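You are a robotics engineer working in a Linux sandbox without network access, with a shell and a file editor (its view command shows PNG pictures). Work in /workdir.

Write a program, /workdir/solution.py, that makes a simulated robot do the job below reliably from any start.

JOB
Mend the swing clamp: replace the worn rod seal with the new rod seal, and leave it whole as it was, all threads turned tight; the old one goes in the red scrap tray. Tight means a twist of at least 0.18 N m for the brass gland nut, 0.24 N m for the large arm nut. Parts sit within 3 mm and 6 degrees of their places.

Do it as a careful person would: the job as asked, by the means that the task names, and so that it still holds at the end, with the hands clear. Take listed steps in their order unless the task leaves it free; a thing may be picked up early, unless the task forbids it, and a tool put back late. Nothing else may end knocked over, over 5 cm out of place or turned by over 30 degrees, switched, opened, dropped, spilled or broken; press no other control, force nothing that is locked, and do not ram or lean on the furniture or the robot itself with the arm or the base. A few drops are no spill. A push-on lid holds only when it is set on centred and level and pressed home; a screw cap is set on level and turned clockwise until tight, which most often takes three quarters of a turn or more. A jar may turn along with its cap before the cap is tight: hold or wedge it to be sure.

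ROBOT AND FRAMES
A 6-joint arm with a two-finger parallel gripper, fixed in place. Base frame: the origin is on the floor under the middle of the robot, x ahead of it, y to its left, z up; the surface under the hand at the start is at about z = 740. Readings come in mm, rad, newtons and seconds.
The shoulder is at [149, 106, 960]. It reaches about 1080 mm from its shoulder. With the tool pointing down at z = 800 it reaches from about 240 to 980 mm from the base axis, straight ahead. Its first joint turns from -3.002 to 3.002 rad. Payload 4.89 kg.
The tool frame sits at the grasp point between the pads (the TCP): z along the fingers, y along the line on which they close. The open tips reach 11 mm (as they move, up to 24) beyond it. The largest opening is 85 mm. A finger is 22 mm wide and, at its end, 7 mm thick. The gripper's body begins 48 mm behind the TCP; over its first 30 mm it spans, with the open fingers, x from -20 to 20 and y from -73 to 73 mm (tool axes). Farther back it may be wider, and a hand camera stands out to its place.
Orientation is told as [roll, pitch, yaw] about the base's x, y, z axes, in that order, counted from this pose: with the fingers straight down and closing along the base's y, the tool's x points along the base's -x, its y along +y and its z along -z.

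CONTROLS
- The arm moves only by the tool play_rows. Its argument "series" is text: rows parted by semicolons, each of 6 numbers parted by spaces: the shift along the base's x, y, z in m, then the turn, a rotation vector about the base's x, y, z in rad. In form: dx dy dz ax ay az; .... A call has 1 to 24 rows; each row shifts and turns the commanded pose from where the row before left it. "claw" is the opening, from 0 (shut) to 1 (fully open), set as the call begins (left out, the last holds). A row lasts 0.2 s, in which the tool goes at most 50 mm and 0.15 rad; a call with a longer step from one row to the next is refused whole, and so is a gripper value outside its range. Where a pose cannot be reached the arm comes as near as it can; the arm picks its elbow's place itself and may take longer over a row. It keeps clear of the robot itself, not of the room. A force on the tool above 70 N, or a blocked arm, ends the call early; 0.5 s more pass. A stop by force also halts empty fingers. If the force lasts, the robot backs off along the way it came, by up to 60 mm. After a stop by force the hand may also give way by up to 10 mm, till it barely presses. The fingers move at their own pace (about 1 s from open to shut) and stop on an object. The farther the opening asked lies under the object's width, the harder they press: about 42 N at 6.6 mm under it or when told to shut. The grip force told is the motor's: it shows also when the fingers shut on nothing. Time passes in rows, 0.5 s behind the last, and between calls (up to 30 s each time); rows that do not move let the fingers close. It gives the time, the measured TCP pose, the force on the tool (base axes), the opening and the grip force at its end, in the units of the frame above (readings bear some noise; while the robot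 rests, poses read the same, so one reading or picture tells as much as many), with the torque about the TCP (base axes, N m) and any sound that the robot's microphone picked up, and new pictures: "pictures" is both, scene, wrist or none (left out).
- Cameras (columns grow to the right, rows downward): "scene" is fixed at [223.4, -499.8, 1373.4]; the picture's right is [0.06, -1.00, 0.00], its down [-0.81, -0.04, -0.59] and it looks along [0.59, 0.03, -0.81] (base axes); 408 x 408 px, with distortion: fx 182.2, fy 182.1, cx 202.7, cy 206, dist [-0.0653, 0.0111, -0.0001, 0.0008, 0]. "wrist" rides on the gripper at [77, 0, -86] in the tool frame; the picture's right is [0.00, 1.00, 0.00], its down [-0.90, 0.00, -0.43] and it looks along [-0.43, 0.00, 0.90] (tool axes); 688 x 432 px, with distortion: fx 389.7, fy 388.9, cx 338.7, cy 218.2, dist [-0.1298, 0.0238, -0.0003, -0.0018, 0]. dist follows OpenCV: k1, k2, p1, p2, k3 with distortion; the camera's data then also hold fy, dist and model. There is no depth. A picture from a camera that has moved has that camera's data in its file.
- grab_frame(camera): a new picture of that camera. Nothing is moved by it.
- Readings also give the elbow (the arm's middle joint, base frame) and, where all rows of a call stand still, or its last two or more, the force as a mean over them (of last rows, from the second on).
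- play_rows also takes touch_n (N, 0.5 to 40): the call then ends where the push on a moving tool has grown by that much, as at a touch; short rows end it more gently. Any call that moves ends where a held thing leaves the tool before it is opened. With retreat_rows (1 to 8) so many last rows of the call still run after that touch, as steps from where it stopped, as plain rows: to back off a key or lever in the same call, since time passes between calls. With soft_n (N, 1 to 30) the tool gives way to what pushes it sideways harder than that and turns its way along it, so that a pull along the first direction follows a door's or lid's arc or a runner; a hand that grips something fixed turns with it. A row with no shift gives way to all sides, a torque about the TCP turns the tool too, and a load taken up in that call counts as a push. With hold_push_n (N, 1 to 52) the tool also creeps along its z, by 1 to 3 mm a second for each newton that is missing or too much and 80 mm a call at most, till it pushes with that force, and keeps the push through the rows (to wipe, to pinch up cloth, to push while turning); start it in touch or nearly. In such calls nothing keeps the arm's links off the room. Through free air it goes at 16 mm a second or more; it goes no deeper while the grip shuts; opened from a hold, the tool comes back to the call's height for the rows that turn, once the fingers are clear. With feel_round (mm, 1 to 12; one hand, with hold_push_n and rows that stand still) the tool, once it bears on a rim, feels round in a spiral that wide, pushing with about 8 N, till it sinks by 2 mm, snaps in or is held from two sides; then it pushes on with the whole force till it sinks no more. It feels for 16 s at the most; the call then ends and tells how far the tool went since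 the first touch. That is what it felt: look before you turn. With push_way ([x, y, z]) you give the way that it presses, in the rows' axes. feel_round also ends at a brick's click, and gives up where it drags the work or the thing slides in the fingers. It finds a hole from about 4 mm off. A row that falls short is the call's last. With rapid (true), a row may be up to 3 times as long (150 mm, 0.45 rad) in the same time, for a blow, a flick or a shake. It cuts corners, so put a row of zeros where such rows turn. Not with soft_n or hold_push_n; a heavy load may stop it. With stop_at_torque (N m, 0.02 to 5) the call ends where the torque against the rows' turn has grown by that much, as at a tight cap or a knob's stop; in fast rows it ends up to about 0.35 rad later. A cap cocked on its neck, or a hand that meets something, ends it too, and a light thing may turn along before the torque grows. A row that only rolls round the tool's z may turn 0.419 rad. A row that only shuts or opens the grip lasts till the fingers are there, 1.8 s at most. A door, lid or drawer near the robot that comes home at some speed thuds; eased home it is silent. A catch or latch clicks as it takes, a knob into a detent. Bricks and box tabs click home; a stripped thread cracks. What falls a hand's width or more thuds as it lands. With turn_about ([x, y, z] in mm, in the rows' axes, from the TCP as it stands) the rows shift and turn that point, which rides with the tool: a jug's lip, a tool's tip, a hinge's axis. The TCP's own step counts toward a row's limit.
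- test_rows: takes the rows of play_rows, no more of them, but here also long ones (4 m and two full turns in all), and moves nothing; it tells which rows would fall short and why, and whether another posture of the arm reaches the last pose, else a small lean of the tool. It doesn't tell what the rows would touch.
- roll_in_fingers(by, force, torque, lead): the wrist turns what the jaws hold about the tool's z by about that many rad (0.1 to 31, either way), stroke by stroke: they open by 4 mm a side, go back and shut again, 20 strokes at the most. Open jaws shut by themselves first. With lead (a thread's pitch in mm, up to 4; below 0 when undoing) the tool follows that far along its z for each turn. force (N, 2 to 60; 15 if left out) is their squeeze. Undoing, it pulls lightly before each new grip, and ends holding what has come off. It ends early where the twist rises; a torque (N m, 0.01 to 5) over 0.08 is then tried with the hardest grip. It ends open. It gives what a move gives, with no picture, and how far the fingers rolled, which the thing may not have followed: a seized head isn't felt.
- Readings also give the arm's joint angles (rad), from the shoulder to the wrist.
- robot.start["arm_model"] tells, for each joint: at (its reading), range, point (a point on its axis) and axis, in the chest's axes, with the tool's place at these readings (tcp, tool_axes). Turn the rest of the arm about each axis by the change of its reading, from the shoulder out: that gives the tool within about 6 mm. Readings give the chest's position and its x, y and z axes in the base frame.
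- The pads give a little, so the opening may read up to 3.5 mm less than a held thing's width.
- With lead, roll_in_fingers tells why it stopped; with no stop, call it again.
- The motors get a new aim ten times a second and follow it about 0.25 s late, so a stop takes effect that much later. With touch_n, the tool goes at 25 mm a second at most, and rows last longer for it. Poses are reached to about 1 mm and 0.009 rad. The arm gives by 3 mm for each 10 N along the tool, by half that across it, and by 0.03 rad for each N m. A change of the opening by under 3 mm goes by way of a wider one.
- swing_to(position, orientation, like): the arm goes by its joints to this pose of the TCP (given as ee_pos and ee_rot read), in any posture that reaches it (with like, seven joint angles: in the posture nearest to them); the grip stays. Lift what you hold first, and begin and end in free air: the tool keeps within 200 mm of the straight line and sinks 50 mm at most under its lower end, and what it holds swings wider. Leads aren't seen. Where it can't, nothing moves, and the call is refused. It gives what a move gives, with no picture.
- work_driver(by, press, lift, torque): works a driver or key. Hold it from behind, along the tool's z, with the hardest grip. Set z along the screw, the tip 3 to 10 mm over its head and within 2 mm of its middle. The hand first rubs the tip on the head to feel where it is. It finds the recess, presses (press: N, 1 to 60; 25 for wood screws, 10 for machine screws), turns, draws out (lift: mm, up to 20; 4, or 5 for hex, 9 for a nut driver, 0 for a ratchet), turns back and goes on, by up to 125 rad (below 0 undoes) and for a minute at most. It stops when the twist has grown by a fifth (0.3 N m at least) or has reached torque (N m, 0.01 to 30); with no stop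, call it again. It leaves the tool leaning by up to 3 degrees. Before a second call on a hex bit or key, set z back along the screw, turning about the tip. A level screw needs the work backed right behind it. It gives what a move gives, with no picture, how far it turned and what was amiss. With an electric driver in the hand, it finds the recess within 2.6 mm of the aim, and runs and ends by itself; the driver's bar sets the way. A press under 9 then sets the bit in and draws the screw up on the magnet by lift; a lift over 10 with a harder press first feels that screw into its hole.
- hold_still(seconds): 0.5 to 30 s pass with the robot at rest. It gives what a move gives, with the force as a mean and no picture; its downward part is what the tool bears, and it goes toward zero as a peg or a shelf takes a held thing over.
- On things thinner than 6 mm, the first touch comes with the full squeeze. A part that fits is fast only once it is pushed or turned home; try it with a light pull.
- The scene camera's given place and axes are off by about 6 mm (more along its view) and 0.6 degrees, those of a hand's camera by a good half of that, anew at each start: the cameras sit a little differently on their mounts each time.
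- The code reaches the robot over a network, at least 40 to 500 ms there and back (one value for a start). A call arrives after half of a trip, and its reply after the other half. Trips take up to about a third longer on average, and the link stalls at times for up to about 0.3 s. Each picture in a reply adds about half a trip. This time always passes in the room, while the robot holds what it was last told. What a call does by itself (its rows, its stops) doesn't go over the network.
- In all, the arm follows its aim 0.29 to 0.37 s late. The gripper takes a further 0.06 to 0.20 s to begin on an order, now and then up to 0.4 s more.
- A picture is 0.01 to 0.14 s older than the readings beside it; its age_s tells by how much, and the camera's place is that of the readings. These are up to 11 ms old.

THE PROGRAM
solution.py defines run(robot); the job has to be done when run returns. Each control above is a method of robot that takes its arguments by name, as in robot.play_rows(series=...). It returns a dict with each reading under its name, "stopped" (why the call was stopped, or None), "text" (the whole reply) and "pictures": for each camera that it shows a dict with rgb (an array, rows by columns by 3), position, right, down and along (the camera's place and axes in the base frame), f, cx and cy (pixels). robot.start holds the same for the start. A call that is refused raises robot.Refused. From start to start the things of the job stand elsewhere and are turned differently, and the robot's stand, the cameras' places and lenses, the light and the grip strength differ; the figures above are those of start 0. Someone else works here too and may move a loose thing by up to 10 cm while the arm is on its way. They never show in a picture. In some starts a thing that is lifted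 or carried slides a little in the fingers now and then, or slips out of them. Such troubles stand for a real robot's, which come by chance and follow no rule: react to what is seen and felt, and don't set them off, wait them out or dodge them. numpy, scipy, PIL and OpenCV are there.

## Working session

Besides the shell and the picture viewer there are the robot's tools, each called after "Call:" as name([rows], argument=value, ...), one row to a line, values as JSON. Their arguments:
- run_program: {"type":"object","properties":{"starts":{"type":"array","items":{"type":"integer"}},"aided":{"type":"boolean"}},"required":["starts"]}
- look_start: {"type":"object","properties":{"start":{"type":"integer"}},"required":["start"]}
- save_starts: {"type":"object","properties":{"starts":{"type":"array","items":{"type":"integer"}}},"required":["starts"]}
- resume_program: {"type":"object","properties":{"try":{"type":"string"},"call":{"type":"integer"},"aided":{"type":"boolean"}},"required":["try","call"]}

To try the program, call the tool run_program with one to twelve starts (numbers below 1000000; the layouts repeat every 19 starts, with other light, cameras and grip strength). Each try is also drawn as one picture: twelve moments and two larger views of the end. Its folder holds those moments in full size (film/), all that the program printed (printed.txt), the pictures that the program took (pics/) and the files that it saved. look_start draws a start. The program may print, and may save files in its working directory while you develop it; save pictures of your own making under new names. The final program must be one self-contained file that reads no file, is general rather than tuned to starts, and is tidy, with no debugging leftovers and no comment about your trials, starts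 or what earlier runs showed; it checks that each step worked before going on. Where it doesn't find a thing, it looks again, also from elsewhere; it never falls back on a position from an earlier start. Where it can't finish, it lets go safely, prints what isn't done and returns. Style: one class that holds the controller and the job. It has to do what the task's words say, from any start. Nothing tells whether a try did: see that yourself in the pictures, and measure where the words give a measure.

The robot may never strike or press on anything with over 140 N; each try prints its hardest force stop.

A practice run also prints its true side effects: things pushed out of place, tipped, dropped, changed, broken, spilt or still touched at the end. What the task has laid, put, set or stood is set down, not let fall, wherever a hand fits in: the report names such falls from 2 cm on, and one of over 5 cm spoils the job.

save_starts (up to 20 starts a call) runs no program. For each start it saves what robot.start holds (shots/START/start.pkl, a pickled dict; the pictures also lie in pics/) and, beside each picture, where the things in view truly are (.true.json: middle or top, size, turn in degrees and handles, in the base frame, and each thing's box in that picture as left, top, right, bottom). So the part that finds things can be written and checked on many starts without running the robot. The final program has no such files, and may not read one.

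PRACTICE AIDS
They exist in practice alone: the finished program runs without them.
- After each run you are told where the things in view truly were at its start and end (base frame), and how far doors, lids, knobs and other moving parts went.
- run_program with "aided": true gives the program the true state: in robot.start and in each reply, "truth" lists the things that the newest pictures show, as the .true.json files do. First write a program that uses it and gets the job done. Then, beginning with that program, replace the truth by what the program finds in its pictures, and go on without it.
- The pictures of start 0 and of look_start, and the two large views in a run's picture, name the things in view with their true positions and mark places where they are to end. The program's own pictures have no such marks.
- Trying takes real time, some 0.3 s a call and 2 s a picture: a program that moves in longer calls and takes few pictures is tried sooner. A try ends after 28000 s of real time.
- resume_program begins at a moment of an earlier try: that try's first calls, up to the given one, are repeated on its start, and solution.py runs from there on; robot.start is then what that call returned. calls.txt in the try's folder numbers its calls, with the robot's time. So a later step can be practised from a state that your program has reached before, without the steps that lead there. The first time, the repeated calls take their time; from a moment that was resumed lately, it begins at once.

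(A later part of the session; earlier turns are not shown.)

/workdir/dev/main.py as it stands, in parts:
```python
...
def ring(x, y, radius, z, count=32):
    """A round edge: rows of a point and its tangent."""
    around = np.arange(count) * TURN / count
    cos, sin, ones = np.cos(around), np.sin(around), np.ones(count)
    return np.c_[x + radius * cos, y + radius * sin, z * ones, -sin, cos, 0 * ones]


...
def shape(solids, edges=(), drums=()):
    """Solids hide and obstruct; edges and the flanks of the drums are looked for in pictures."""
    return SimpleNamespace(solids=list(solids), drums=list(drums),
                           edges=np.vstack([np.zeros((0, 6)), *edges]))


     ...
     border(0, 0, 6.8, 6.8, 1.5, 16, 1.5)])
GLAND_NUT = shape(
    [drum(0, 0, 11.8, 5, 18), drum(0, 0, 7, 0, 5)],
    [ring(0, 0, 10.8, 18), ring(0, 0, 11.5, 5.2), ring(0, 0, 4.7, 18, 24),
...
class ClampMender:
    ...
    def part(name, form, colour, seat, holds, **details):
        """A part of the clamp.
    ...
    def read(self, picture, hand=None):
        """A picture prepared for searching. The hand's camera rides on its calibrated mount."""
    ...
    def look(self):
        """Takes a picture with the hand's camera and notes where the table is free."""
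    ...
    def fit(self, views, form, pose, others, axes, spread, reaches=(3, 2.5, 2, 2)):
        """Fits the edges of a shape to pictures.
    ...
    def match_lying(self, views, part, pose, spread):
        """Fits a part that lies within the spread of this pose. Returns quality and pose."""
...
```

```bash
cd /workdir && sed -n 420,860p dev/main.py
```

```text
        woody = (np.abs(tones[..., 0] + 0.21) < 0.14) & (np.abs(tones[..., 1] + 0.36) < 0.2)
        woody &= tones[..., 2] > 4
        wood = np.median(tones[woody], axis=0) if woody.sum() > 500 else [-0.2, -0.35, 4.9]
        green, blue, light = np.moveaxis(tones - wood, 2, 0)
        grey = (blue > 0.16) & (np.abs(green - 0.19) < 0.16)
        masks = dict(
            wood=(np.abs(green) < 0.1) & (np.abs(blue) < 0.14) & (light > -1.1),
            grey=grey, steel=grey & (light > -0.85), dark=(blue > 0.12) & (light < -0.55),
            yellow=(blue < -0.7) & (np.abs(green) < 0.3), green=green > 0.36,
            red=(green < -0.25) & (green - blue < -0.45),
            brass=(blue < -0.18) & (np.abs(green) < 0.3),
            brown=(green < -0.07) & (np.abs(blue) < 0.15) & (np.abs(light + 0.75) < 0.65))
        return {name: mask.astype(np.float32) for name, mask in masks.items()}

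    def read(self, picture, hand=None):
        """A picture prepared for searching. The hand's camera rides on its calibrated mount."""
        rgb = np.asarray(picture['rgb'])
        view = SimpleNamespace(
            hand=hand, camera=self.given_camera(picture) if hand is None else hand @ self.mount,
            focus=np.array([picture['f'], picture.get('fy', picture['f'])]),
            middle=np.array([picture['cx'], picture['cy']]), dist=picture.get('dist', [0] * 5),
            shade=cv2.GaussianBlur(np.sqrt(rgb.astype(np.float32) / 255), (0, 0), 0.6),
            colours=self.colour_masks(rgb), clear=np.zeros(rgb.shape[:2], np.float32))
        view.clear[4:-4, 4:-4] = 1
        if hand is not None:
            self.blank(view, view.clear, self.finger_solids(self.width), hand)
            for mask in view.colours.values():
                mask *= view.clear
        return view

    def look(self):
        """Takes a picture with the hand's camera and notes where the table is free."""
        self.follow([self.aim], pictures='wrist')
        picture = self.state['pictures']['wrist']
        hand = self.given_camera(picture) @ inv(self.nominal_mount)
        hand[:3, 3] = self.state['ee_pos']
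        view = self.read(picture, hand)
        if self.clamp is not None:
            self.update_map(view)
        return view

    def look_at(self, target, distance, yaw=0.0, lean=0.0):
        """Looks at a point from travelling height or above, over the fingertips."""
        pose = frame(yaw=np.clip((yaw + np.pi) % TURN - np.pi, -2.6, 1.9), pitch=-lean)
        ray = pose[:3, :3] @ [np.sin(0.27), 0, -np.cos(0.27)]
        pose[:3, 3] = target - pose[:3, :3] @ self.mount[:3, 3]
        pose[:3, 3] -= ray * max(distance, (pose[2, 3] - self.table - TRANSIT) / ray[2])
        pose = self.within_reach(pose, target)
        self.travel(raised(pose, max(0.0, self.table + TRANSIT - pose[2, 3])), opening=85)
        return self.look()

    @staticmethod
    def project(view, points, camera=None):
        camera = view.camera if camera is None else camera
        local = (points - camera[:3, 3]) @ camera[:3, :3]
        depth = np.maximum(local[..., 2], 1.0)
        x, y = np.clip(local[..., 0] / depth, -2, 2), np.clip(local[..., 1] / depth, -2, 2)
        k1, k2, p1, p2, k3 = view.dist
        square = x * x + y * y
        gain = 1 + square * (k1 + square * (k2 + square * k3))
        bent = np.stack([x * gain + 2 * p1 * x * y + p2 * (square + 2 * x * x),
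                         y * gain + 2 * p2 * x * y + p1 * (square + 2 * y * y)], axis=-1)
        return view.middle + view.focus * bent

    @staticmethod
    def sample(image, pixels, method=cv2.INTER_LINEAR):
        grid = pixels.reshape(-1, pixels.shape[-2], 2).astype(np.float32)
        return cv2.remap(image, grid, None, method).reshape(pixels.shape[:-1] + image.shape[2:])

    @staticmethod
    def fingertip(opening):
        """How far the tips reach beyond the grasp point."""
        return np.interp(opening, [24, 36, 50, 65, 85], [24, 23.1, 20.8, 17.5, 11])

    def finger_solids(self, opening):
        tip, gap = -self.fingertip(opening), opening / 2
        return [solid for side in (-1, 1) for solid in (
            (0, side * (gap + 4.5), 11.5, 4.5, 0, tip - 0.5, tip + 38),
            (0, side * (gap + 13), 14, 7, 0, tip + 16, tip + 38),
            (0, side * (gap + 40), 20, 37, 0, tip + 36, 48))]

    def blank(self, view, image, solids, pose, margin=0.0):
        """Sets to zero what the solids cover in an image."""
        for x, y, half_x, half_y, _, bottom, top in solids:
            corners = np.array(list(product((-1, 0, 1), repeat=3))) * (
                np.array([half_x, half_y, (top - bottom) / 2]) + margin)
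            pixels = self.project(view, place(pose, corners + [x, y, (top + bottom) / 2]))
            cv2.fillConvexPoly(image, cv2.convexHull(np.round(pixels).astype(np.int32)), 0)

    def things(self, but=None):
        """Shape and pose of all that is known to stand on the table."""
        known = [(BODY, self.clamp), (TRAY, self.tray)]
        known += [(part.shape, part.pose) for part in self.parts if part is not but]
        return [(form, pose) for form, pose in known if pose is not None]

    def colour_peaks(self, view, patches, centre, radius, cell, yaws, count):
        """The best matches of colour patches on the table: (score, pose), best first."""
        ticks = np.arange(-radius, radius + cell, cell)
        grid = np.stack(np.meshgrid(ticks, ticks, [0.0], indexing='ij'), axis=-1)[:, :, 0]
        peaks = []
        for yaw in yaws:
            origin, score = frame((*centre[:2], self.table), yaw), 0
            for colour, weight, x, y, half_x, half_y, z in patches:
                pixels = self.project(view, place(origin, grid + [x, y, z]))
                size = [2 * int(half / cell) + 1 for half in (half_y, half_x)]
                score = score + weight * cv2.blur(self.sample(view.colours[colour], pixels), size)
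            for _ in range(count):
                best = np.unravel_index(np.argmax(score), score.shape)
                peaks.append((score[best], origin @ frame(grid[best])))
                score[norm(grid - grid[best], axis=2) < 20] = -np.inf
        kept = []
        for score, pose in sorted(peaks, key=lambda peak: -peak[0]):
            if all(norm(pose[:2, 3] - other[:2, 3]) > 20 for _, other in kept):
                kept.append((score, pose))
        return kept[:count]

    def visible_edges(self, view, form, pose, others):
        """The edge points of a shape that show, with their pixels and normals in the picture."""
        eye = view.camera[:3, 3]
        edges = np.vstack([form.edges] + [flanks(solid, place(inv(pose), eye))
                                          for solid in form.drums])
        points = place(pose, edges[:, :3])
        pixels = self.project(view, points)
        along = self.project(view, place(pose, edges[:, :3] + 0.1 * edges[:, 3:])) - pixels
        normals = along[:, ::-1] * [-1, 1] / np.maximum(norm(along, axis=1, keepdims=True), 1e-9)
        shown = self.sample(view.clear, pixels) > 0.99
        for other, at in [(form, pose), *others]:
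            shown &= ~is_hidden(place(inv(at), points), place(inv(at), eye), other.solids)
        return edges[shown, :3], pixels[shown], normals[shown]

    def scan(self, view, form, pose, others, axes, ranges):
        """Of the poses on a grid around this one, the one whose edges have most contrast."""
        points, _, normals = self.visible_edges(view, form, pose, others)
        if len(points) < 10:
            return pose
        soft = cv2.GaussianBlur(view.shade, (0, 0), 1.0)
        poses = nudged(pose, axes, list(product(*ranges)))
        pixels = self.project(view, place(poses, points))
        contrast = norm(self.sample(soft, pixels + normals) - self.sample(soft, pixels - normals),
                        axis=2)
        return poses[np.argmax(np.sqrt(contrast).mean(axis=1))]

    def nearest_edges(self, view, pixels, normals, reach):
        """Along each normal, the offset of the best edge within reach, and its contrast."""
        offsets = np.arange(-reach - 1, reach + 1.01, 0.5)
        line = pixels[:, None] + offsets[:, None] * normals[:, None]
        aside = (normals[:, ::-1] * [-1, 1])[:, None]
        profile = np.mean([self.sample(view.shade, line + shift * aside, cv2.INTER_CUBIC)
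                           for shift in (-1, 0, 1)], axis=0)
        slope = norm(profile[:, 2:] - profile[:, :-2], axis=2)
        before, here, after = slope[:, :-2], slope[:, 1:-1], slope[:, 2:]
        peaks = here * (here >= before) * (here >= after)
        best = np.arange(len(pixels)), np.argmax(peaks * np.exp(-(offsets[2:-2] / reach) ** 2), 1)
        fine = 0.25 * (before - after) / np.minimum(before - 2 * here + after, -1e-6)
        return offsets[2:-2][best[1]] + np.clip(fine[best], -0.5, 0.5), peaks[best]

    def fit(self, views, form, pose, others, axes, spread, reaches=(3, 2.5, 2, 2)):
        """Fits the edges of a shape to pictures.

        spread says how far the pose may shift and turn in the given axes; six more values let
        the camera move on its mount. Returns the pose, the share of edge points that were
        found in place, and the change of the mount.
        """
        spread = np.r_[spread, np.zeros(12 - len(spread))]
        free, values, quality = np.flatnonzero(spread), np.zeros(12), 0.0
        cameras = [view.camera for view in views]

        def unpack(scaled):
            steps = scaled * spread
            return nudged(pose, axes, steps[:6]), nudged(np.eye(4), np.eye(3), steps[6:])

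        def misfit(scaled):
            at, change = unpack(scaled)
            return np.concatenate([
                ((self.project(view, place(at, points), camera @ change) - found) * normals).sum(1)
                for view, camera, points, found, normals in matches])

        for reach in reaches:
            at, change = unpack(values)
            matches, shown = [], 0
            for view, camera in zip(views, cameras):
                view.camera = camera @ change
                points, pixels, normals = self.visible_edges(view, form, at, others)
                if len(points):
                    offsets, contrast = self.nearest_edges(view, pixels, normals, reach)
                    good, shown = contrast > EDGE_CONTRAST, shown + len(points)
                    found = pixels + offsets[:, None] * normals
                    matches.append((view, camera, points[good], found[good], normals[good]))
            if sum(len(match[2]) for match in matches) < 15:
                return pose, 0.0, np.eye(4)
            error = left = misfit(values)
            slopes = np.array([(misfit(values + 0.01 * np.eye(12)[index]) - error) / 0.01
                               for index in free]).T
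            for _ in range(12):
                weighted = slopes.T / (1 + (left / max(0.4, reach / 5)) ** 2)
                step = -np.linalg.solve(weighted @ slopes + np.eye(len(free)),
                                        weighted @ error + values[free])
                left = error + slopes @ step
            values[free] += step
            quality = np.sum(np.abs(left) < 1.0) / max(shown, 40)
        at, change = unpack(values)
        return at, quality, change

    # ------------------------------------------------------------------------ finding things

    def find_clamp(self):
        """Finds the clamp, and calibrates the hand's camera on it from several sides."""
        solids, edges, drums = list(BODY.solids), [BODY.edges], list(BODY.drums)
        for part in self.stack:
            x, y, z = part.seat[:3, 3]
            offset = np.array([x, y, 0, 0, 0, z, z])
            solids += [solid + offset for solid in part.shape.solids]
            drums += [solid + offset for solid in part.shape.drums]
            edges.append(part.shape.edges + [x, y, z, 0, 0, 0])
        whole = shape(solids, edges, drums)
        yaws = np.arange(0, TURN, TURN / 36)
        scene = self.read(self.robot.start['pictures']['scene'])
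        places = [pose[:2, 3] for _, pose in
                  self.colour_peaks(scene, CLAMP_PATCHES, (700, 0), 750, 6.0, yaws, 3)]
        places += list(product((750, 500), (0, -350, 350)))
        for x, y in places:
            try:
                view = self.look_at(np.array([x, y, self.table + 60]), 420)
            except RuntimeError:
                continue
            score, pose = self.colour_peaks(view, CLAMP_PATCHES, (x, y), 360, 3.0, yaws, 1)[0]
            if score > 1.2 and self.calibrate(whole, view, pose):
                for part in (self.worn_seal, *self.stack):
                    part.pose = self.clamp @ part.seat
                return
        raise RuntimeError('the clamp was not found')

    def calibrate(self, whole, view, pose):
        shifts = np.arange(-9, 9.1, 1.5)
        pose = self.scan(view, whole, pose, [], np.eye(3), [
            shifts, shifts, (-10, 0, 10), [0], [0], np.arange(-0.12, 0.13, 0.03)])
        pose, quality, _ = self.fit([view], whole, pose, [], np.eye(3), (5, 5, 10, 0, 0, 0.05))
        if quality < 0.4:
            return False
        views = []
        for yaw, lean in ((0, 0.55), (-1.2, 0.3), (-2.3, 0), (0, 0), (1.0, 0.45), (1.8, 0)):
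            views.append(self.look_at(place(pose, (-20, 0, 65)), 260, angles(pose)[2] + yaw, lean))
        pose, quality, change = self.fit(
            views, whole, pose, [], np.eye(3), (5, 5, 8, 0, 0, 0.03, 4, 4, 7, 0.01, 0.01, 0.01),
            reaches=(14, 12, 10, 8, 6, 5, 4, 3, 3, 2.5, 2, 2))
        if quality < 0.5:
            return False
        self.clamp, self.table, self.mount = pose, pose[2, 3], self.mount @ change
        return True

    def survey(self):
        """Yields wide views of the table around the clamp."""
        ahead = self.outward(self.clamp)
        heading = np.arctan2(ahead[1], ahead[0]) / 4
        for x, y, yaw in ((-110, 0, 0), (-50, 150, -QUARTER), (-50, -150, QUARTER),
                          (-120, 230, 0), (-120, -230, 0), (90, 0, 0)):
            target = place(frame(self.clamp[:3, 3], heading), (x, y, 0))
            yield self.look_at(target, 410, heading + yaw)

    def update_map(self, view):
        """Marks the cells of the table that this view shows as bare wood or as taken."""
        known = view.clear.copy()
        self.blank(view, known, BODY.solids[1:], self.clamp, 3)
        if self.held:
            self.blank(view, known, self.held.shape.solids, view.hand @ self.in_hand, 7)
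        ticks = np.arange(len(self.free)) * MAP_CELL - MAP_HALF
        cells = np.stack(np.meshgrid(ticks, ticks, [0.0], indexing='ij'), axis=-1)[:, :, 0]
        cells += self.clamp[:3, 3]
        pixels = self.project(view, cells)
        rays = view.camera[:3, 3] - cells
        seen = (self.sample(known, pixels) > 0.99) & (norm(rays, axis=2) < 1.5 * rays[..., 2])
        wood = cv2.medianBlur(view.colours['wood'], 3)
        self.free[seen] = self.sample(wood, pixels)[seen] > 0.5

    def depth_in(self, region, points):
        """How far the points are, in plan, inside a region of the map."""
        distance = cv2.distanceTransform(region, cv2.DIST_L2, 5) * MAP_CELL
        cells = (points[..., :2] - self.clamp[:2, 3] + MAP_HALF) / MAP_CELL
        return self.sample(distance, cells[..., ::-1])

    def table_top(self):
        """The region of the map that the largest stretch of bare table spans."""
        bare = cv2.morphologyEx(self.free, cv2.MORPH_OPEN, np.ones((5, 5), np.uint8))
        outlines, _ = cv2.findContours(bare, cv2.RETR_EXTERNAL, cv2.CHAIN_APPROX_SIMPLE)
        if outlines:
            hull = cv2.convexHull(max(outlines, key=cv2.contourArea))
            bare = cv2.fillConvexPoly(np.zeros_like(bare), hull, 1)
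        return bare

    def spot_tray(self, view, centre, radius):
        score, pose = self.colour_peaks(view, TRAY_PATCHES, centre, radius, 3.0,
                                        np.arange(-QUARTER, QUARTER, np.pi / 24), 1)[0]
        if score > 0.7:
            self.tray = pose
        return score > 0.7

    def colour_share(self, view, colour, points, pose, others):
        """Of these edge points at a pose, the share of those in sight that have the colour."""
        _, pixels, _ = self.visible_edges(view, shape([], [points]), pose, others)
        return self.sample(view.colours[colour], pixels).mean() if len(pixels) else 0.0

    def shows_colour(self, view, part, pose, others):
        x, _, half_x, half_y, _, _, top = part.shape.solids[0]
        face = ring(x, 0, 0.76 * min(half_x, half_y), top if tilt_of(pose) < TIPPED else top / 2)
        return self.colour_share(view, part.colour, face, pose, others)

    def match_lying(self, views, part, pose, spread):
        """Fits a part that lies within the spread of this pose. Returns quality and pose."""
        view, others, shifts = views[0], self.things(but=part), np.linspace(-spread, spread, 15)
        swivel = spread / 60 if not part.round else spread / 25 * (abs(pose[2, 2]) < 0.9)
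        pose = self.scan(view, part.shape, pose, others, np.eye(3), [
            shifts, shifts, [0], [0], [0], np.unique(np.linspace(-swivel, swivel, 9))])
        freedom = (3, 3, 0.2 + part.fallen, 0, 0, 0.05 if swivel else 0)
        pose, quality, _ = self.fit(views, part.shape, pose, others, np.eye(3), freedom)
        if part.fallen and not part.round and 0.25 < quality < 0.8:
            leaning, better, _ = self.fit(views, part.shape, pose, others, np.eye(3),
                                          (3, 3, 4, 0.1, 0.1, 0.05), (6, 5, 4, 3, 3, 2.5, 2, 2))
            if better > quality + 0.05:
                pose, quality = leaning, better
        if place(pose, part.shape.edges[:, :3])[:, 2].min() < self.table + 7:
            x, _, half_x, half_y, _, _, top = part.shape.solids[0]
            ground = frame((*place(pose, (x, 0, top / 2))[:2], self.table),
                           0 if part.round else angles(pose)[2])
            around = border(0, 0, half_x + 8, half_y + 8, 6, 0)
            wood = self.colour_share(view, 'wood', around, ground, [(part.shape, pose), *others])
            quality *= min(1.0, 0.2 + wood + 0.3 * part.fallen)
        return quality * min(1.0, 0.6 + 0.5 * self.shows_colour(view, part, pose, others)), pose

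    def ways_to_lie(self, view, part, peak):
        """The poses that a part may have whose colour shows at this place on the table.

        One that has fallen may lie on something higher along the line of sight, or tipped over.
        """
        places, rests = [peak], [part.rest]
        x, _, _, _, _, _, top = part.shape.solids[0]
        if not part.round:
            rests.append(frame((2 * x, 0, 0), np.pi) @ part.rest)
        elif part.fallen:
            rests += [frame(yaw=yaw) @ stance(part.shape, tilt) for tilt in part.tilts
                      for yaw in np.arange(12 if tilt < np.pi else 1) * TURN / 12]
        ray = view.camera[:3, 3] - place(peak, (x, 0, top / 2))
        if part.fallen and not part.round:
            places += [frame(ray * height / ray[2]) @ peak for height in (6, 15)]
        for form, pose in self.things(but=part) if part.fallen and part.round else []:
            for solid in form.solids:
                shift = ray * (pose[2, 3] + solid[6] - self.table) / ray[2]
                middle = place(inv(pose) @ frame(shift) @ peak, (x, 0, 0))
                if min(solid[2:4]) > 12 and plan_distance(solid, *middle[:2]) < 0:
                    places.append(frame(shift) @ peak)
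        return [at @ rest for at in places for rest in rests]

    def spot(self, views, part, centre, radius):
        """Looks in views of one place for a loose part; of two alike, for the nearer."""
        yaws = [0] if part.round else np.arange(0, np.pi, np.pi / 18)
        twins = [other.pose for other in self.parts
                 if other is not part and other.name == part.name and other.pose is not None]
        found = []
        for score, peak in self.colour_peaks(views[0], part.patches, centre, radius, 2.0, yaws, 4):
            for guess in self.ways_to_lie(views[0], part, peak) if score > 0.25 else []:
                quality, pose = self.match_lying(views, part, guess, 7)
                rank = quality - norm(pose[:2, 3] - centre[:2]) / 600 * part.round
                if part.pose is not None and not part.round:
                    rank += 0.02 * pose[:3, 0] @ part.pose[:3, 0]
                if quality > 0.52 and all(norm((pose - twin)[:2, 3]) > 15 for twin in twins):
                    found.append((rank, pose))
        if found:
            part.pose = max(found, key=lambda match: match[0])[1]
        return bool(found)

    def confirm(self, part):
        """Looks at a fallen part from three sides, and at the parts that it may have knocked."""
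        middle = place(part.pose, (part.shape.solids[0][0], 0, 0))
        try:
            views = [self.look_at(middle, 200, yaw, 0.2) for yaw in (0, -1.3, 1.3)]
        except RuntimeError:
            return False
        for other in self.parts:
            if other is not part and other.pose is not None and other.pose[2, 3] < self.table + 30:
                if norm(other.pose[:3, 3] - middle) < 130:
                    self.spot(views[:1], other, other.pose[:3, 3], 150)
        return self.spot(views, part, middle, 50 if part.round else 150)

    def locate(self, part):
        """Finds a loose part: where it was last known to be, else all around the clamp."""
        known = part.pose
        last = np.r_[(self.clamp if known is None else known)[:2, 3], self.table]
        for count, view in enumerate(chain([self.look_at(last, 300)], self.survey())):
            if self.spot([view], part, last, 450 if count else 150):
                if not part.fallen or self.confirm(part):
                    return
                part.pose = known
        part.fallen = True
        raise RuntimeError(f'the {part.name} was not found')

    def height_on_seat(self, part, view):
        """How far above its seat the part shows on the clamp; None if it is not there."""
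        seat, others = self.clamp @ part.seat, self.things(but=part)
        top = part.hover - 8 if part.fallen else THREAD_TURNS * part.lead + 4 if part.lead else 8
        turns = [0] if part.round else np.arange(-0.12, 0.13, 0.02)
        pose = self.scan(view, part.shape, seat, others, np.eye(3),
                         [[0], [0], np.arange(-1, top, 0.5), [0], [0], turns])
        pose, quality, _ = self.fit([view], part.shape, pose, others, np.eye(3),
                                    (0.5, 0.5, 3, 0, 0, 0 if part.round else 0.05))
        if quality + 0.3 * self.shows_colour(view, part, pose, others) < 0.65:
            return None
        part.pose = pose
        return pose[2, 3] - seat[2, 3]

    def measure_hold(self, view):
        """Sees where the held part, which may have slid, sits in the fingers; tells if it did."""
        form, axes, before = self.held.shape, view.hand[:3, :3], view.hand @ self.in_hand
        guesses = [before]
        for span, tilt in ((3, 0.03), (9, 0.15)):
            shifts = np.linspace(-span, span, 19)
            guesses.append(self.scan(view, form, before, [], axes, [
                shifts, (-0.6, 0, 0.6), shifts, [0], np.linspace(-tilt, tilt, 7), [0]]))
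        fits = [self.fit([view], form, guess, [], axes, (1, 0.5, 1, 0, 0.02, 0), (4, 3, 2.5, 2, 2))
                for guess in guesses]
        pose, quality, _ = max(fits, key=lambda fit: fit[1] - norm((fit[0] - before)[:3, 3]) / 50)
        if quality > 0.5:
            self.in_hand = inv(view.hand) @ pose
        return quality > 0.5

    # ------------------------------------------------------------------------ handling

    def hand_balls(self, opening):
        """Centres and radii of balls that make up the hand, its wrist and its camera."""
        tip, gap = -self.fingertip(opening), opening / 2
        balls = [(0, 0, 80, 40), (0, 0, 135, 45), (0, 0, 190, 50), (0, 0, 250, 100)]
        balls += [(-77, y, 92, 28) for y in (-30, 0, 30)]
        for side in (-1, 1):
            balls += [(x, side * (gap + 4), tip + z, 4.5) for x in (-7, 0, 7) for z in (4, 12)]
            balls += [(0, side * (gap + 9), tip + 28, 13), (0, side * (gap + 17), 25, 18),
                      (0, side * (gap / 2 + 32), 48, 22), (0, side * (gap / 2 + 35), 66, 24)]
        return np.array(balls)[:, :3], np.array(balls)[:, 3]

    def distance_to_things(self, points, but):
        return np.min([solid_distance(solid, place(inv(pose), points))
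                       for form, pose in self.things(but) for solid in form.solids], axis=0)

    def clearance(self, hands, part):
```

```bash
cd /workdir && sed -n 860,1320p dev/main.py; cat dev/wrap.py
```

```text
    def clearance(self, hands, part):
        """For each hand pose, its gap to the nearest thing and how much it overhangs clutter."""
        centres, radii = self.hand_balls(part.opening)
        centres = place(np.array(hands), centres)
        gap = (self.distance_to_things(centres, part) - radii).min(axis=1)
        overhang = np.clip(radii - self.depth_in(self.free, centres), 0, None) * (
            centres[..., 2] - radii < self.table + 140)
        return gap, overhang.sum(axis=1)

    def seat_hold(self, part):
        """The hand pose, in the part's frame, with which the arm can work at its seat."""
        swing = part.stroke / 2 if part.lead else 0.0
        for hold in part.holds:
            hand = self.clamp @ part.seat @ hold
            if part is self.arm_nut:
                hand[:3, :3] = hold[:3, :3]
            if self.can_turn_to(hand, swing) and self.can_reach(raised(hand, part.hover)):
                return inv(self.clamp @ part.seat) @ hand
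        raise RuntimeError(f'the seat of the {part.name} is out of reach')

    @classmethod
    def makeshift_holds(cls, part):
        """Holds that serve to turn a part up or to take it to a roomier place, best first."""
        x, _, radius, half_y, _, _, height = part.shape.solids[0]
        if not part.round:
            return [frame((x, 0, hold[2, 3]), angles(hold)[2]) @ frame((along, 0, 0))
                    for along in np.array([0, 0.6, -0.6]) * max(radius, half_y)
                    for hold in part.holds]
        middle = frame((0, 0, height / 2), pitch=-tilt_of(part.pose))
        back = frame((0, 0, cls.fingertip(2 * radius) - 2))
        lean = -PITCH_RANGE[0]
        return [middle @ frame(yaw=yaw, pitch=pitch) @ back for yaw, pitch in (
            (np.pi, -lean), (0, lean), (np.pi, 0), (0, 0), (np.pi, lean), (0, -lean))]

    def choose_grip(self, part):
        """The pose that a loose part is taken to have, and the hold for picking it up."""
        holds = [self.seat_hold(part)] if tilt_of(part.pose) < TIPPED else []
        holds += self.makeshift_holds(part)
        yaws = np.arange(24 if part.round and abs(part.pose[2, 2]) > 0.9 else 1) * TURN / 24
        options = [(part.pose @ frame(yaw=yaw), hold) for hold in holds for yaw in yaws]
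        hands = np.array([pose @ hold for pose, hold in options])
        _, overhang = self.clearance(hands, part)
        gap = np.min([self.clearance(raised(hands, z), part)[0] for z in range(0, 140, 10)], axis=0)
        cost = 0.03 * overhang - np.minimum(gap, 15) - 4 * np.minimum(gap, 5)
        cost += [abs(angles(hand)[2]) for hand in hands]
        cost += 15 * np.sqrt(np.arange(len(options)) // len(yaws))
        for hand in self.blocked:
            cost += 50 * (norm(((hands - hand) @ self.mount)[:, :3, 3], axis=1) < 30)
        for index in np.argsort(cost):
            if gap[index] > 0 and self.can_reach(raised(hands[index], 45)):
                return options[index]
        raise RuntimeError(f'there is no room to grip the {part.name}')

    def grasp(self, part):
        """Grips a part that has just been seen, after a close look, and lifts it."""
        pose, hold = self.choose_grip(part)
        self.blocked.append(pose @ hold)
        self.travel(raised(pose @ hold, 45), opening=part.opening + 6, wary=part.fallen)
        quality, pose = self.match_lying([self.look()], part, pose, 4)
        if quality < 0.45:
            raise RuntimeError(f'the {part.name} is no longer where it was seen')
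        part.pose, hand = pose, pose @ hold
        self.travel(raised(hand, 25), wary=part.fallen)
        if self.feel_to(hand) > 3.5:
            raise RuntimeError(f'the fingers met something above the {part.name}')
        self.grip(part)
        self.blocked.clear()
        self.take(part)
        self.lift(15)

    def pick_up(self, part):
        """Finds a loose part and lifts it, with new grips until it is held as its seat asks."""
        for _ in range(5):
            self.locate(part)
            self.grasp(part)
            error = difference(inv(self.in_hand), self.seat_hold(part))
            if norm(error[:3]) < 12 and norm(error[3:]) < 0.3:
                part.fallen = False
                return
            self.park()
        raise RuntimeError(f'the {part.name} cannot be brought upright')

    def choose_place(self, part):
        """A pose on bare table near the clamp for the held part, with room for the hand.

        A round part is kept away from the table's edge, and turned up as far as its hold allows.
        """
        if part.round:
            lean = np.arctan2(self.in_hand[0, 2], self.in_hand[2, 2])
            pitch = np.clip(-lean, *PITCH_RANGE)
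            rest = frame(pitch=pitch) @ self.in_hand
            rest[:3, 3] = stance(part.shape, pitch + lean)[:3, 3]
            yaws = (-QUARTER, QUARTER) if pitch > 0.2 else (-QUARTER, 0, QUARTER)
            rests = [frame(yaw=yaw) @ rest for yaw in yaws]
        else:
            rests = [frame(yaw=angles(self.clamp)[2] + turn) @ part.rest
                     for turn in (0, -QUARTER, QUARTER)]
            rests = [rest for rest in rests if self.can_turn_to(rest @ inv(self.in_hand))][:1]
        ticks = np.arange(-264, 265, 12)
        poses = np.array([frame(self.clamp[:3, 3] + (x, y, 0)) @ rest
                          for x, y in product(ticks, ticks) for rest in rests])
        x, _, half_x, half_y, _, _, top = part.shape.solids[0]
        outline = np.vstack([border(x, 0, half_x, half_y, 0, top / 2, 12)[:, :3], [x, 0, top / 2]])
        points = place(poses, outline)
        margin = np.minimum(self.depth_in(self.free, points),
                            self.distance_to_things(points, part)).min(axis=1)
        inland = self.depth_in(self.table_top(), points).min(axis=1)
        hands = poses @ inv(self.in_hand)
        gap, overhang = self.clearance(hands, part)
        offsets = poses[:, :3, 3] - self.clamp[:3, 3]
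        cost = (0.6 * norm(offsets, axis=1) + np.maximum(offsets @ self.outward(self.clamp), -30)
                + 0.15 * overhang - 4 * np.minimum(margin, 42) - 4 * np.minimum(gap, 32)
                - 20 * hands[:, 1, 1] - 1.7 * part.round * np.minimum(inland, 155))
        stretch, reach = norm(self.from_shoulder(hands), axis=1), np.inf
        for index in np.argsort(cost):
            if margin[index] > 20 and gap[index] > 10 and stretch[index] < reach:
                if self.can_reach(raised(hands[index], 120)):
                    return poses[index]
                reach = stretch[index] - 10
        raise RuntimeError(f'there is no free place for the {part.name}')

    def set_down(self, pose):
        """Lowers the held part until it stands at this pose, and lets go of it."""
        hand = pose @ inv(self.in_hand)
        self.travel(raised(hand, 35), wary=self.held.fallen)
        if self.feel_to(raised(hand, -12), 3.0, 3.0) > 24:
            raise RuntimeError(f'something is in the way of the {self.held.name}')
        self.release()
        self.lift(30)

    def park(self):
        """Sets the held part down on the table, after a look that the place is still free."""
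        pose = self.choose_place(self.held)
        for _ in range(3):
            hand = pose @ inv(self.in_hand)
            self.travel(self.overhead(hand)[0])
            self.measure_hold(self.look())
            seen, pose = pose, self.choose_place(self.held)
            if norm(pose[:3, 3] - seen[:3, 3]) < 40:
                break
        self.set_down(pose)

    def slide_home(self, part):
        """Lowers the held part over the rod until it sits, feeling round where it catches."""
        seat = self.clamp @ part.seat
        hand = seat @ inv(self.in_hand)
        self.travel(raised(hand, part.hover - 4))
        for _ in range(4):
            self.feel_to(raised(self.aim, hand[2, 3] - 4 - self.aim[2, 3]))
            if self.hand[2, 3] - hand[2, 3] < 3:
                askew = difference(hand, self.hand)[5]
                self.move(swung(self.aim, seat[:3, 3], (0, 0, askew)), rest=2)
                return
            self.follow([self.aim] * 3, hold_push_n=5, feel_round=3, push_way=[0, 0, -1])
        raise RuntimeError(f'the {part.name} does not go down to its seat')

    # ------------------------------------------------------------------------ threads

    def stroke_start(self, nut, hold, height, way):
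        """The hand pose at which a stroke begins; way is 1 for undoing and -1 for doing up."""
        return raised(self.clamp @ nut.seat @ frame(yaw=-way * nut.stroke / 2) @ hold, height)

    def swing_back(self, nut, start):
        """Opens the fingers around a nut and turns the hand to the start of the next stroke."""
        back = frame(start[:3, 3], angles(self.aim)[2])
        self.follow([back] * 4 + between(back, start, 1, 0.395), opening=nut.opening)

    def turn_nut(self, nut, poses, **options):
        """Closes the fingers on a nut and makes a stroke. Tells whether it ran to its end."""
        ran = self.follow([self.aim] * 4 + poses, opening=0, **options)
        if not nut.width[0] <= self.width <= nut.width[1]:
            raise RuntimeError(f'the fingers lost the {nut.name}')
        return ran

    def unscrew(self, nut, hold, height):
        """Undoes a nut stroke by stroke, until a light pull draws it off."""
        axis = (self.clamp @ nut.seat)[:3, 3]
        self.grip(nut)
        for _ in range(int(2 * THREAD_TURNS * TURN / nut.stroke)):
            height = min(height + nut.lead * nut.stroke / TURN, THREAD_TURNS * nut.lead - 1)
            nearly_off = height > THREAD_TURNS * nut.lead - 2.5
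            turn = self.spin(axis, nut.stroke, nut.lead, 0.395)
            tug = [raised(turn[-1], 4)] * (4 if nearly_off else 0)
            self.turn_nut(nut, turn + tug)
            if nearly_off and self.pull < 3.5 and self.move(raised(self.aim, 8), 2, touch_n=6):
                nut.pose = self.hand @ frame((0, 0, -hold[2, 3]), -angles(hold)[2])
                return
            self.swing_back(nut, self.stroke_start(nut, hold, height, 1))
        raise RuntimeError(f'the {nut.name} does not come off')

    def start_thread(self, nut):
        """Sets the held nut on its thread and turns it until it withstands a pull."""
        seat = self.clamp @ nut.seat
        axis, entry = seat[:3, 3], THREAD_TURNS * nut.lead
        yaw = angles(self.aim @ self.in_hand)[2]
        hand = frame(axis + (0, 0, entry), yaw) @ inv(self.in_hand)
        self.travel(raised(hand, 9))
        for attempt in range(3):
            if self.feel_to(raised(hand, -5), 2.5, 1.5) < 1:
                raise RuntimeError(f'the {nut.name} missed its thread')
            if attempt:
                self.follow([self.aim] * 3, hold_push_n=4, feel_round=3, push_way=[0, 0, -1])
            turn = [raised(pose, -2.5) for pose in self.spin(axis, -QUARTER, nut.lead)]
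            self.follow([raised(self.aim, -2.5)] * 3 + turn, stop_at_torque=0.15)
            down = self.hand[2, 3]
            self.follow([raised(self.aim, 7)] * 4)
            if self.pull > 4 and self.hand[2, 3] - down < 2:
                self.follow([raised(self.aim, -4.5)] * 2)
                return entry - nut.lead / 4
            self.move(raised(self.aim, 4))
            self.move(raised(hand, 9), rest=2)
        raise RuntimeError(f'the {nut.name} does not take its thread')

    def screw_down(self, nut, hold, height):
        """Runs a nut down its thread, stroke by stroke, and tightens it. Returns the twist."""
        axis, twist, margin = (self.clamp @ nut.seat)[:3, 3], 0.0, 1.35
        for _ in range(int(2 * THREAD_TURNS * TURN / nut.stroke)):
            self.swing_back(nut, self.stroke_start(nut, hold, height, -1))
            height = max(0.0, height - nut.lead * nut.stroke / TURN)
            turn = self.spin(axis, -nut.stroke, nut.lead, 0.395 if height > 0.9 else 0.13)
            if twist > SNUG:
                self.grip(nut)
                margin = max(1.05, margin - 0.1)
            elif self.turn_nut(nut, turn, stop_at_torque=SNUG):
                continue
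            twist = self.tighten(nut, axis, angles(turn[-1])[2])
            if twist > margin * nut.twist:
                self.follow([self.aim], opening=nut.opening)
                return twist
        raise RuntimeError(f'the {nut.name} does not come tight')

    def tighten(self, nut, axis, last_yaw):
        """Turns on in small steps until the twist is well over what is asked, and returns it.

        It ends sooner at the end of the stroke, or where the jaws ride up the nut's corners.
        """
        twist, narrowest = 0.0, self.width
        while (angles(self.aim)[2] > last_yaw and twist < 1.45 * nut.twist
               and self.width < narrowest + 1.0):
            self.follow(self.spin(axis, -0.04) * 2)
            readings = [self.state['moment'][2]]
            while len(readings) < 5 and np.mean(readings) > nut.twist:
                self.follow([self.aim])
                readings.append(self.state['moment'][2])
            twist, narrowest = max(twist, np.mean(readings)), min(narrowest, self.width)
        return twist

    # ------------------------------------------------------------------------ the job

    def inspect_seat(self, part, hand):
        """Hovers over the seat of a part that may be on it. Returns how high it sits, or None."""
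        if part.pose is None or norm((part.pose - self.clamp @ part.seat)[:2, 3]) > 40:
            return None
        self.travel(raised(hand, part.hover), opening=part.opening)
        return self.height_on_seat(part, self.look())

    def sits(self, part):
        """Whether a part that has just been seen on the clamp is down on its seat, and square."""
        error = difference(part.pose, self.clamp @ part.seat)
        return error[2] < 2.5 and abs(error[5]) < 0.08

    def take_off(self, part):
        """Takes a part off the clamp. Returns False if it is not on the clamp."""
        hold = self.seat_hold(part)
        hand = self.stroke_start(part, hold, 0, 1) if part.lead else self.clamp @ part.seat @ hold
        height = self.inspect_seat(part, hand)
        if height is None:
            return False
        height = max(0.0, height)
        if self.feel_to(raised(hand, height)) > 2.5:
            raise RuntimeError(f'the fingers met something above the {part.name}')
        if part.lead:
            self.unscrew(part, hold, height)
        else:
            self.grip(part)
        self.take(part)
        self.lift(hand[2, 3] + part.hover - self.aim[2, 3])
        return True

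    def remove(self, part):
        if not self.take_off(part):
            self.pick_up(part)
        self.park()

    def look_in_tray(self):
        """Finds the tray again and tells whether the worn seal lies in it."""
        for _ in range(2):
            centre = self.tray[:3, 3]
            view = self.look_at(centre, 300, angles(self.tray)[2])
            if not self.spot_tray(view, centre, 150):
                if not any(self.spot_tray(wide, centre, 400) for wide in self.survey()):
                    break
            elif norm(self.tray[:3, 3] - centre) < 30:
                floor = list(product(np.arange(-40, 41, 2), np.arange(-54, 55, 2), [12]))
                pixels = self.project(view, place(self.tray, floor))
                taken = self.sample(view.clear - view.colours['red'], pixels)
                return taken.sum() * 4 > 350
        raise RuntimeError('the scrap tray was not found')

    def scrap(self, seal):
        if not self.take_off(seal):
            if self.look_in_tray():
                return
            self.pick_up(seal)
        for _ in range(3):
            centre = self.tray[:3, 3]
            poses = [self.tray @ frame((0, 0, TRAY_FLOOR), yaw - angles(inv(self.in_hand))[2])
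                     for yaw in (-QUARTER, QUARTER)]
            hands = [pose @ inv(self.in_hand) for pose in poses]
            order = np.argsort([hand[:3, 2] @ self.outward(hand) for hand in hands])
            best = next((index for index in order if self.can_reach(hands[index])), None)
            if best is None:
                raise RuntimeError('the scrap tray is out of reach')
            self.travel(self.within_reach(frame(centre + (0, 0, TRANSIT + 20),
                                                angles(hands[best])[2])))
            if not self.spot_tray(self.look(), centre, 150):
                raise RuntimeError('the scrap tray is no longer where it was seen')
            if norm(self.tray[:3, 3] - centre) < 10:
                break
        self.set_down(poses[best])
        if not self.look_in_tray():
            raise RuntimeError(f'the {seal.name} is not in the tray')

    def install(self, part):
        """Puts a part on the clamp, tightens it if it is a nut, and checks that it sits."""
        hold = self.seat_hold(part)
        seat = self.clamp @ part.seat
        hand = self.stroke_start(part, hold, 0, -1) if part.lead else seat @ hold
        height = self.inspect_seat(part, hand)
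        if height is None or not self.sits(part):
            if not self.take_off(part):
                self.pick_up(part)
            self.travel(raised(hand, part.hover))
            if not self.measure_hold(self.look()):
                raise RuntimeError(f'the {part.name} sits badly in the fingers')
            if part.lead:
                height = self.start_thread(part)
            else:
                self.slide_home(part)
            self.release()
        elif part.lead:
            self.feel_to(hand)
        if part.lead:
            twist = self.screw_down(part, hold, max(0.0, height))
            print(f'The {part.name} is tightened to {twist:.2f} N m.')
        self.lift(hand[2, 3] + part.hover - self.aim[2, 3])
        if self.height_on_seat(part, self.look()) is None or not self.sits(part):
            raise RuntimeError(f'the {part.name} does not sit in its place')

    def recover(self):
        """Gets the hand free and empty after a setback."""
        self.aim = self.hand
        if not self.held and self.state['grasp_force'] > 5:
            self.follow([self.aim], opening=self.width + 12)
        top = self.overhead(self.aim)
        if top and not self.move(top[0], 5, touch_n=15):
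            raise RuntimeError('the hand cannot be drawn up')
        if self.held:
            self.park()

    def persist(self, step, *arguments):
        """Does a step, and after a setback does it again from what is then to be seen."""
        for attempt in range(ATTEMPTS):
            try:
                if attempt:
                    self.recover()
                return step(*arguments)
            except self.setbacks as setback:
                print(f'Setback: {setback}.')
        raise RuntimeError(f'{ATTEMPTS} attempts failed')

    def find_loose_things(self):
        seal = tray = False
        for count, view in enumerate(self.survey(), 1):
            tray = tray or self.spot_tray(view, self.clamp[:3, 3], 420)
            seal = seal or self.spot([view], self.new_seal, self.clamp[:3, 3], 420)
            if count >= 3 and tray and seal:
                return
        raise RuntimeError('the new rod seal or the scrap tray was not found')

    def stand_clear(self):
        """Sets down what is still held and takes the hand up and away from the work."""
        try:
            self.recover()
        except self.setbacks:
            if self.held:
                self.feel_to(raised(self.aim, self.table - self.aim[2, 3]), 3.0)
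                self.release()
                self.lift(30)
        if self.clamp is not None:
            back = self.clamp[:3, 3] - 150 * self.outward(self.clamp) + (0, 0, TRANSIT + 100)
            self.travel(self.within_reach(frame(back)), opening=85)

    def mend(self):
        steps = [('find the clamp', self.find_clamp),
                 ('find the new rod seal and the scrap tray', self.find_loose_things)]
        steps += [(f'take off the {part.name}', self.remove, part) for part in self.stack[::-1]]
        steps += [('put the worn rod seal in the scrap tray', self.scrap, self.worn_seal)]
        steps += [(f'fit the {part.name}', self.install, part)
                  for part in (self.new_seal, *self.stack)]
        steps += [('see that the worn rod seal is still in the tray', self.scrap, self.worn_seal)]
        try:
            while steps:
                self.persist(*steps[0][1:])
                steps.pop(0)
            print('The clamp is mended.')
        except RuntimeError as reason:
            print(f'Stopped, as {reason}. Not done: {"; ".join(step[0] for step in steps)}.')
        try:
            self.stand_clear()
        except self.setbacks as reason:
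            print(f'The hand is not clear of the work: {reason}.')


def run(robot):
    ClampMender(robot).mend()


# ======================= development wrapper =======================
import pickle, traceback, time, warnings
warnings.filterwarnings('ignore',message='Gimbal')
np.set_printoptions(precision=2,suppress=True,linewidth=200)
class Logged(ClampMender):
    n=0; step=''; calls=0
    def log(s,*a):
        with open('log.txt','a') as f: print('%6.0f'%s.state['time_s'],*a,file=f)
    def follow(s,poses,opening=None,**o):
        try: r=super().follow(poses,opening,**o)
        finally:
            st=s.state; s.calls+=1
            with open('moves.txt','a') as f: print('%6.0f'%st['time_s'],len(poses),opening,{k:v for k,v in o.items()},'aim',s.aim[:3,3],angles(s.aim),'err',difference(s.hand,s.aim)*[1,1,1,1e3,1e3,1e3],'F',st.get('mean force',st['wrist_force']),'M',st['moment'],'w',st['grip_width'],'g',st['grasp_force'],(st['stopped'] or '')[:60],st.get('sound',''),file=f)
            if st.get('sound'): s.log('SOUND',st['sound'])
            if 'feel_round' in o: s.log('feel',st.get('the tool went since the first touch'),st['stopped'])
        return r
    def look(s):
        v=super().look(); pic=s.state['pictures']['wrist']; s.n+=1; v.n=s.n; v.rgb=pic['rgb']; v.truth=s.state.get('truth')
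        d={'pic':{k:x for k,x in pic.items() if k!='rgb'},'png':cv2.imencode('.png',pic['rgb'])[1],'ee_pos':s.state['ee_pos'],'ee_rot':s.state['ee_rot'],'w':s.width,'truth':v.truth,'mount':s.mount,'clamp':s.clamp,'tray':s.tray,'held':s.held and s.held.name,'in_hand':s.in_hand,'poses':[p.pose for p in s.parts],'step':s.step}
        pickle.dump(d,open('v%03d.pkl'%s.n,'wb')); return v
    def fit(s,views,form,*a,**k):
        r=super().fit(views,form,*a,**k); v=views[-1]
        name=next((n for n in ('SEAL','PLATE','ARM','GLAND_NUT','ARM_NUT') if globals()[n] is form),'whole'); e=''
        if v.truth and name!='whole':
            c=place(r[0],{'SEAL':(0,0,9),'PLATE':(0,0,9),'ARM':(-35,0,4.5),'GLAND_NUT':(0,0,9),'ARM_NUT':(0,0,10)}[name])
            t=min([t for t in v.truth if 'centre' in t],key=lambda t:norm(c-t['centre']),default=None)
            if t: e='%s err %s yaw %s tilt %s'%(t['name'][:9],c-t['centre'],t['yaw'],t['tilt'])
        who=[f.name for f in traceback.extract_stack()[:-1] if f.name[0]!='<'][-1]
        s.log('  fit v%d'%v.n,who,name,'q%.2f'%r[1],r[0][:3,3],np.degrees(angles(r[0])),e)
        with open('fits.pkl','ab') as f: pickle.dump((v.n,who,name,r[0],r[1]),f)
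        return r
    def colour_share(s,view,colour,*a):
        r=super().colour_share(view,colour,*a); s.log('      share',colour,'%.2f'%r); return r
    def measure_hold(s,v):
        a=s.in_hand; r=super().measure_hold(v); s.log('  slid',s.held.name,r,difference(s.in_hand,a)*[1,1,1,57.3,57.3,57.3]); return r
    def persist(s,step,*a):
        s.step=step.__name__+' '+(a[0].name if a else ''); s.log('STEP',s.step,'calls',s.calls); return super().persist(step,*a)
    def recover(s):
        s.log('RECOVER'); return super().recover()
def run(robot):
    m=Logged(robot); pickle.dump({k:v for k,v in robot.start.items()},open('start.pkl','wb'))
    import builtins; p=builtins.print
    def pr(*a,**k):
        if 'file' not in k: m.log('PRINT',*a)
        p(*a,**k)
    globals()['print']=pr
    m.mend()
```

```bash
cd /workdir && python3 - <<'E'
p='dev/main.py'; s=open(p).read()
s=s.replace("""GLAND_NUT = shape(
""","""UPTURNED_PAD = shape([], [ring(-72, 0, 8, 23, 40)])
GLAND_NUT = shape(
""",1)
s=s.replace("""        quality, pose = self.match_lying([self.look()], part, pose, 4)
        if quality < 0.45:
            raise RuntimeError(f'the {part.name} is no longer where it was seen')
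""","""        view = self.look()
        quality, pose = self.match_lying([view], part, pose, 4)
        if quality < 0.45:
            raise RuntimeError(f'the {part.name} is no longer where it was seen')
        if part is self.arm and part.fallen and self.fit(
                [view], UPTURNED_PAD, pose, [], np.eye(3), (3, 3, 3), (10, 8, 6, 4, 3, 2))[1] > 0.6:
            raise RuntimeError(f'the {part.name} lies upside down')
""",1)
open(p,'w').write(s)
E
awk 'length>100' dev/main.py; python3 -m pyflakes dev/main.py 2>&1 | head; cp dev/main.py dev/main_v7.py; cat dev/main.py dev/wrap.py > solution.py; python3 -c "import ast;ast.parse(open('solution.py').read())"; ls; nproc
```

```text
python3.13: No module named pyflakes
dev
pics
runs
shots
solution.py
start0
2
```

Call:
run_program(starts=[20,8,14,10], aided=true)

```text
start 20: the program ran to its end; ended at 1671 s after 796 calls; force stops 0; side effects: none; picture: runs/033_start20/film.png
truly, at the start (base frame, mm): new rod seal middle [609.0, -425.0, 749.0], turned 53.0 degrees; gland plate middle [790.0, -320.0, 815.0], turned -90.0 degrees; clamp arm middle [755.0, -320.0, 871.0], turned -90.0 degrees; brass gland nut middle [790.0, -274.0, 833.0], turned -90.0 degrees; brass gland nut middle [790.0, -366.0, 833.0], turned -90.0 degrees; large arm nut middle [790.0, -320.0, 893.0], turned -90.0 degrees; scrap top [810.0, -80.0, 744.0], turned -90.0 degrees
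truly, at the end (base frame, mm): gland plate middle [790.0, -320.0, 815.0], turned -90.0 degrees; clamp arm middle [755.0, -319.0, 871.0], turned -91.0 degrees; brass gland nut middle [790.0, -274.0, 833.0], turned -140.0 degrees; brass gland nut middle [790.0, -366.0, 833.0], turned -125.0 degrees; large arm nut middle [790.0, -320.0, 893.0], turned -110.0 degrees; worn rod seal middle [813.0, -78.0, 753.0], turned -90.0 degrees; scrap top [810.0, -80.0, 744.0], turned -90.0 degrees; red scrap tray middle [810.0, -80.0, 755.0], turned -90.0 degrees; leaflet middle [1028.0, -238.0, 873.0], turned -99.0 degrees
The brass gland nut is tightened to 0.27 N m.
Setback: the brass gland nut slipped out of the fingers.
The brass gland nut is tightened to 0.29 N m.
The large arm nut is tightened to 0.42 N m.
The clamp is mended.

start 8: the program ran to its end; ended at 1538 s after 724 calls; force stops 0; side effects: none; picture: runs/033_start8/film.png
truly, at the start (base frame, mm): new rod seal middle [629.0, -424.0, 749.0], turned 5.0 degrees; gland plate middle [690.0, -220.0, 815.0], turned -90.0 degrees; clamp arm middle [655.0, -220.0, 871.0], turned -90.0 degrees; brass gland nut middle [690.0, -266.0, 833.0], turned -90.0 degrees; large arm nut middle [690.0, -220.0, 893.0], turned -90.0 degrees; scrap top [710.0, 20.0, 744.0], turned -90.0 degrees; yellow-ringed chuck middle [585.0, -605.0, 803.0], turned 0.0 degrees; blue-ringed chuck middle [585.0, -685.0, 803.0], turned 0.0 degrees; red-ringed chuck middle [665.0, -605.0, 803.0], turned -90.0 degrees; green-ringed chuck middle [665.0, -685.0, 803.0], turned -90.0 degrees
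truly, at the end (base frame, mm): gland plate middle [690.0, -220.0, 815.0], turned -90.0 degrees; clamp arm middle [655.0, -219.0, 871.0], turned -91.0 degrees; brass gland nut middle [690.0, -174.0, 833.0], turned -97.0 degrees; brass gland nut middle [690.0, -266.0, 833.0], turned 165.0 degrees; large arm nut middle [690.0, -220.0, 893.0], turned -109.0 degrees; worn rod seal middle [706.0, 19.0, 753.0], turned 90.0 degrees; scrap top [710.0, 20.0, 744.0], turned -90.0 degrees; red scrap tray middle [710.0, 20.0, 755.0], turned -90.0 degrees
Setback: the gland plate slipped out of the fingers.
The brass gland nut is tightened to 0.29 N m.
The brass gland nut is tightened to 0.27 N m.
The large arm nut is tightened to 0.44 N m.
The clamp is mended.

start 14: the program ran to its end; ended at 1653 s after 713 calls; force stops 0; side effects: none; picture: runs/033_start14/film.png
truly, at the start (base frame, mm): new rod seal middle [685.0, -523.0, 749.0], turned -151.0 degrees; gland plate middle [740.0, -370.0, 815.0], turned -90.0 degrees; clamp arm middle [705.0, -370.0, 871.0], turned -90.0 degrees; scrap top [760.0, -130.0, 744.0], turned -90.0 degrees
truly, at the end (base frame, mm): gland plate middle [740.0, -370.0, 815.0], turned -90.0 degrees; clamp arm middle [705.0, -369.0, 871.0], turned -92.0 degrees; brass gland nut middle [740.0, -324.0, 833.0], turned -111.0 degrees; brass gland nut middle [740.0, -416.0, 833.0], turned 19.0 degrees; large arm nut middle [740.0, -370.0, 893.0], turned -109.0 degrees; worn rod seal middle [759.0, -132.0, 753.0], turned -90.0 degrees; scrap top [760.0, -130.0, 744.0], turned -90.0 degrees; red scrap tray middle [760.0, -130.0, 755.0], turned -90.0 degrees
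The brass gland nut is tightened to 0.27 N m.
The brass gland nut is tightened to 0.30 N m.
The large arm nut is tightened to 0.38 N m.
The clamp is mended.

start 10: the program ran to its end; ended at 1506 s after 747 calls; force stops 0; side effects: none; picture: runs/033_start10/film.png
truly, at the start (base frame, mm): new rod seal middle [638.0, -304.0, 749.0], turned 118.0 degrees; gland plate middle [840.0, -320.0, 815.0], turned -90.0 degrees; clamp arm middle [805.0, -320.0, 871.0], turned -90.0 degrees; brass gland nut middle [840.0, -274.0, 833.0], turned -90.0 degrees; brass gland nut middle [840.0, -366.0, 833.0], turned -90.0 degrees; large arm nut middle [840.0, -320.0, 893.0], turned -90.0 degrees; scrap top [860.0, -80.0, 744.0], turned -90.0 degrees
truly, at the end (base frame, mm): gland plate middle [840.0, -320.0, 815.0], turned -90.0 degrees; clamp arm middle [805.0, -320.0, 871.0], turned -91.0 degrees; brass gland nut middle [840.0, -274.0, 833.0], turned -25.0 degrees; brass gland nut middle [840.0, -366.0, 833.0], turned -62.0 degrees; large arm nut middle [840.0, -320.0, 893.0], turned -107.0 degrees; worn rod seal middle [861.0, -78.0, 753.0], turned -89.0 degrees; scrap top [860.0, -80.0, 744.0], turned -90.0 degrees; red scrap tray middle [860.0, -80.0, 755.0], turned -90.0 degrees
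Setback: the brass gland nut is no longer where it was seen.
The brass gland nut is tightened to 0.28 N m.
The brass gland nut is tightened to 0.26 N m.
The large arm nut is tightened to 0.40 N m.
The clamp is mended.
```

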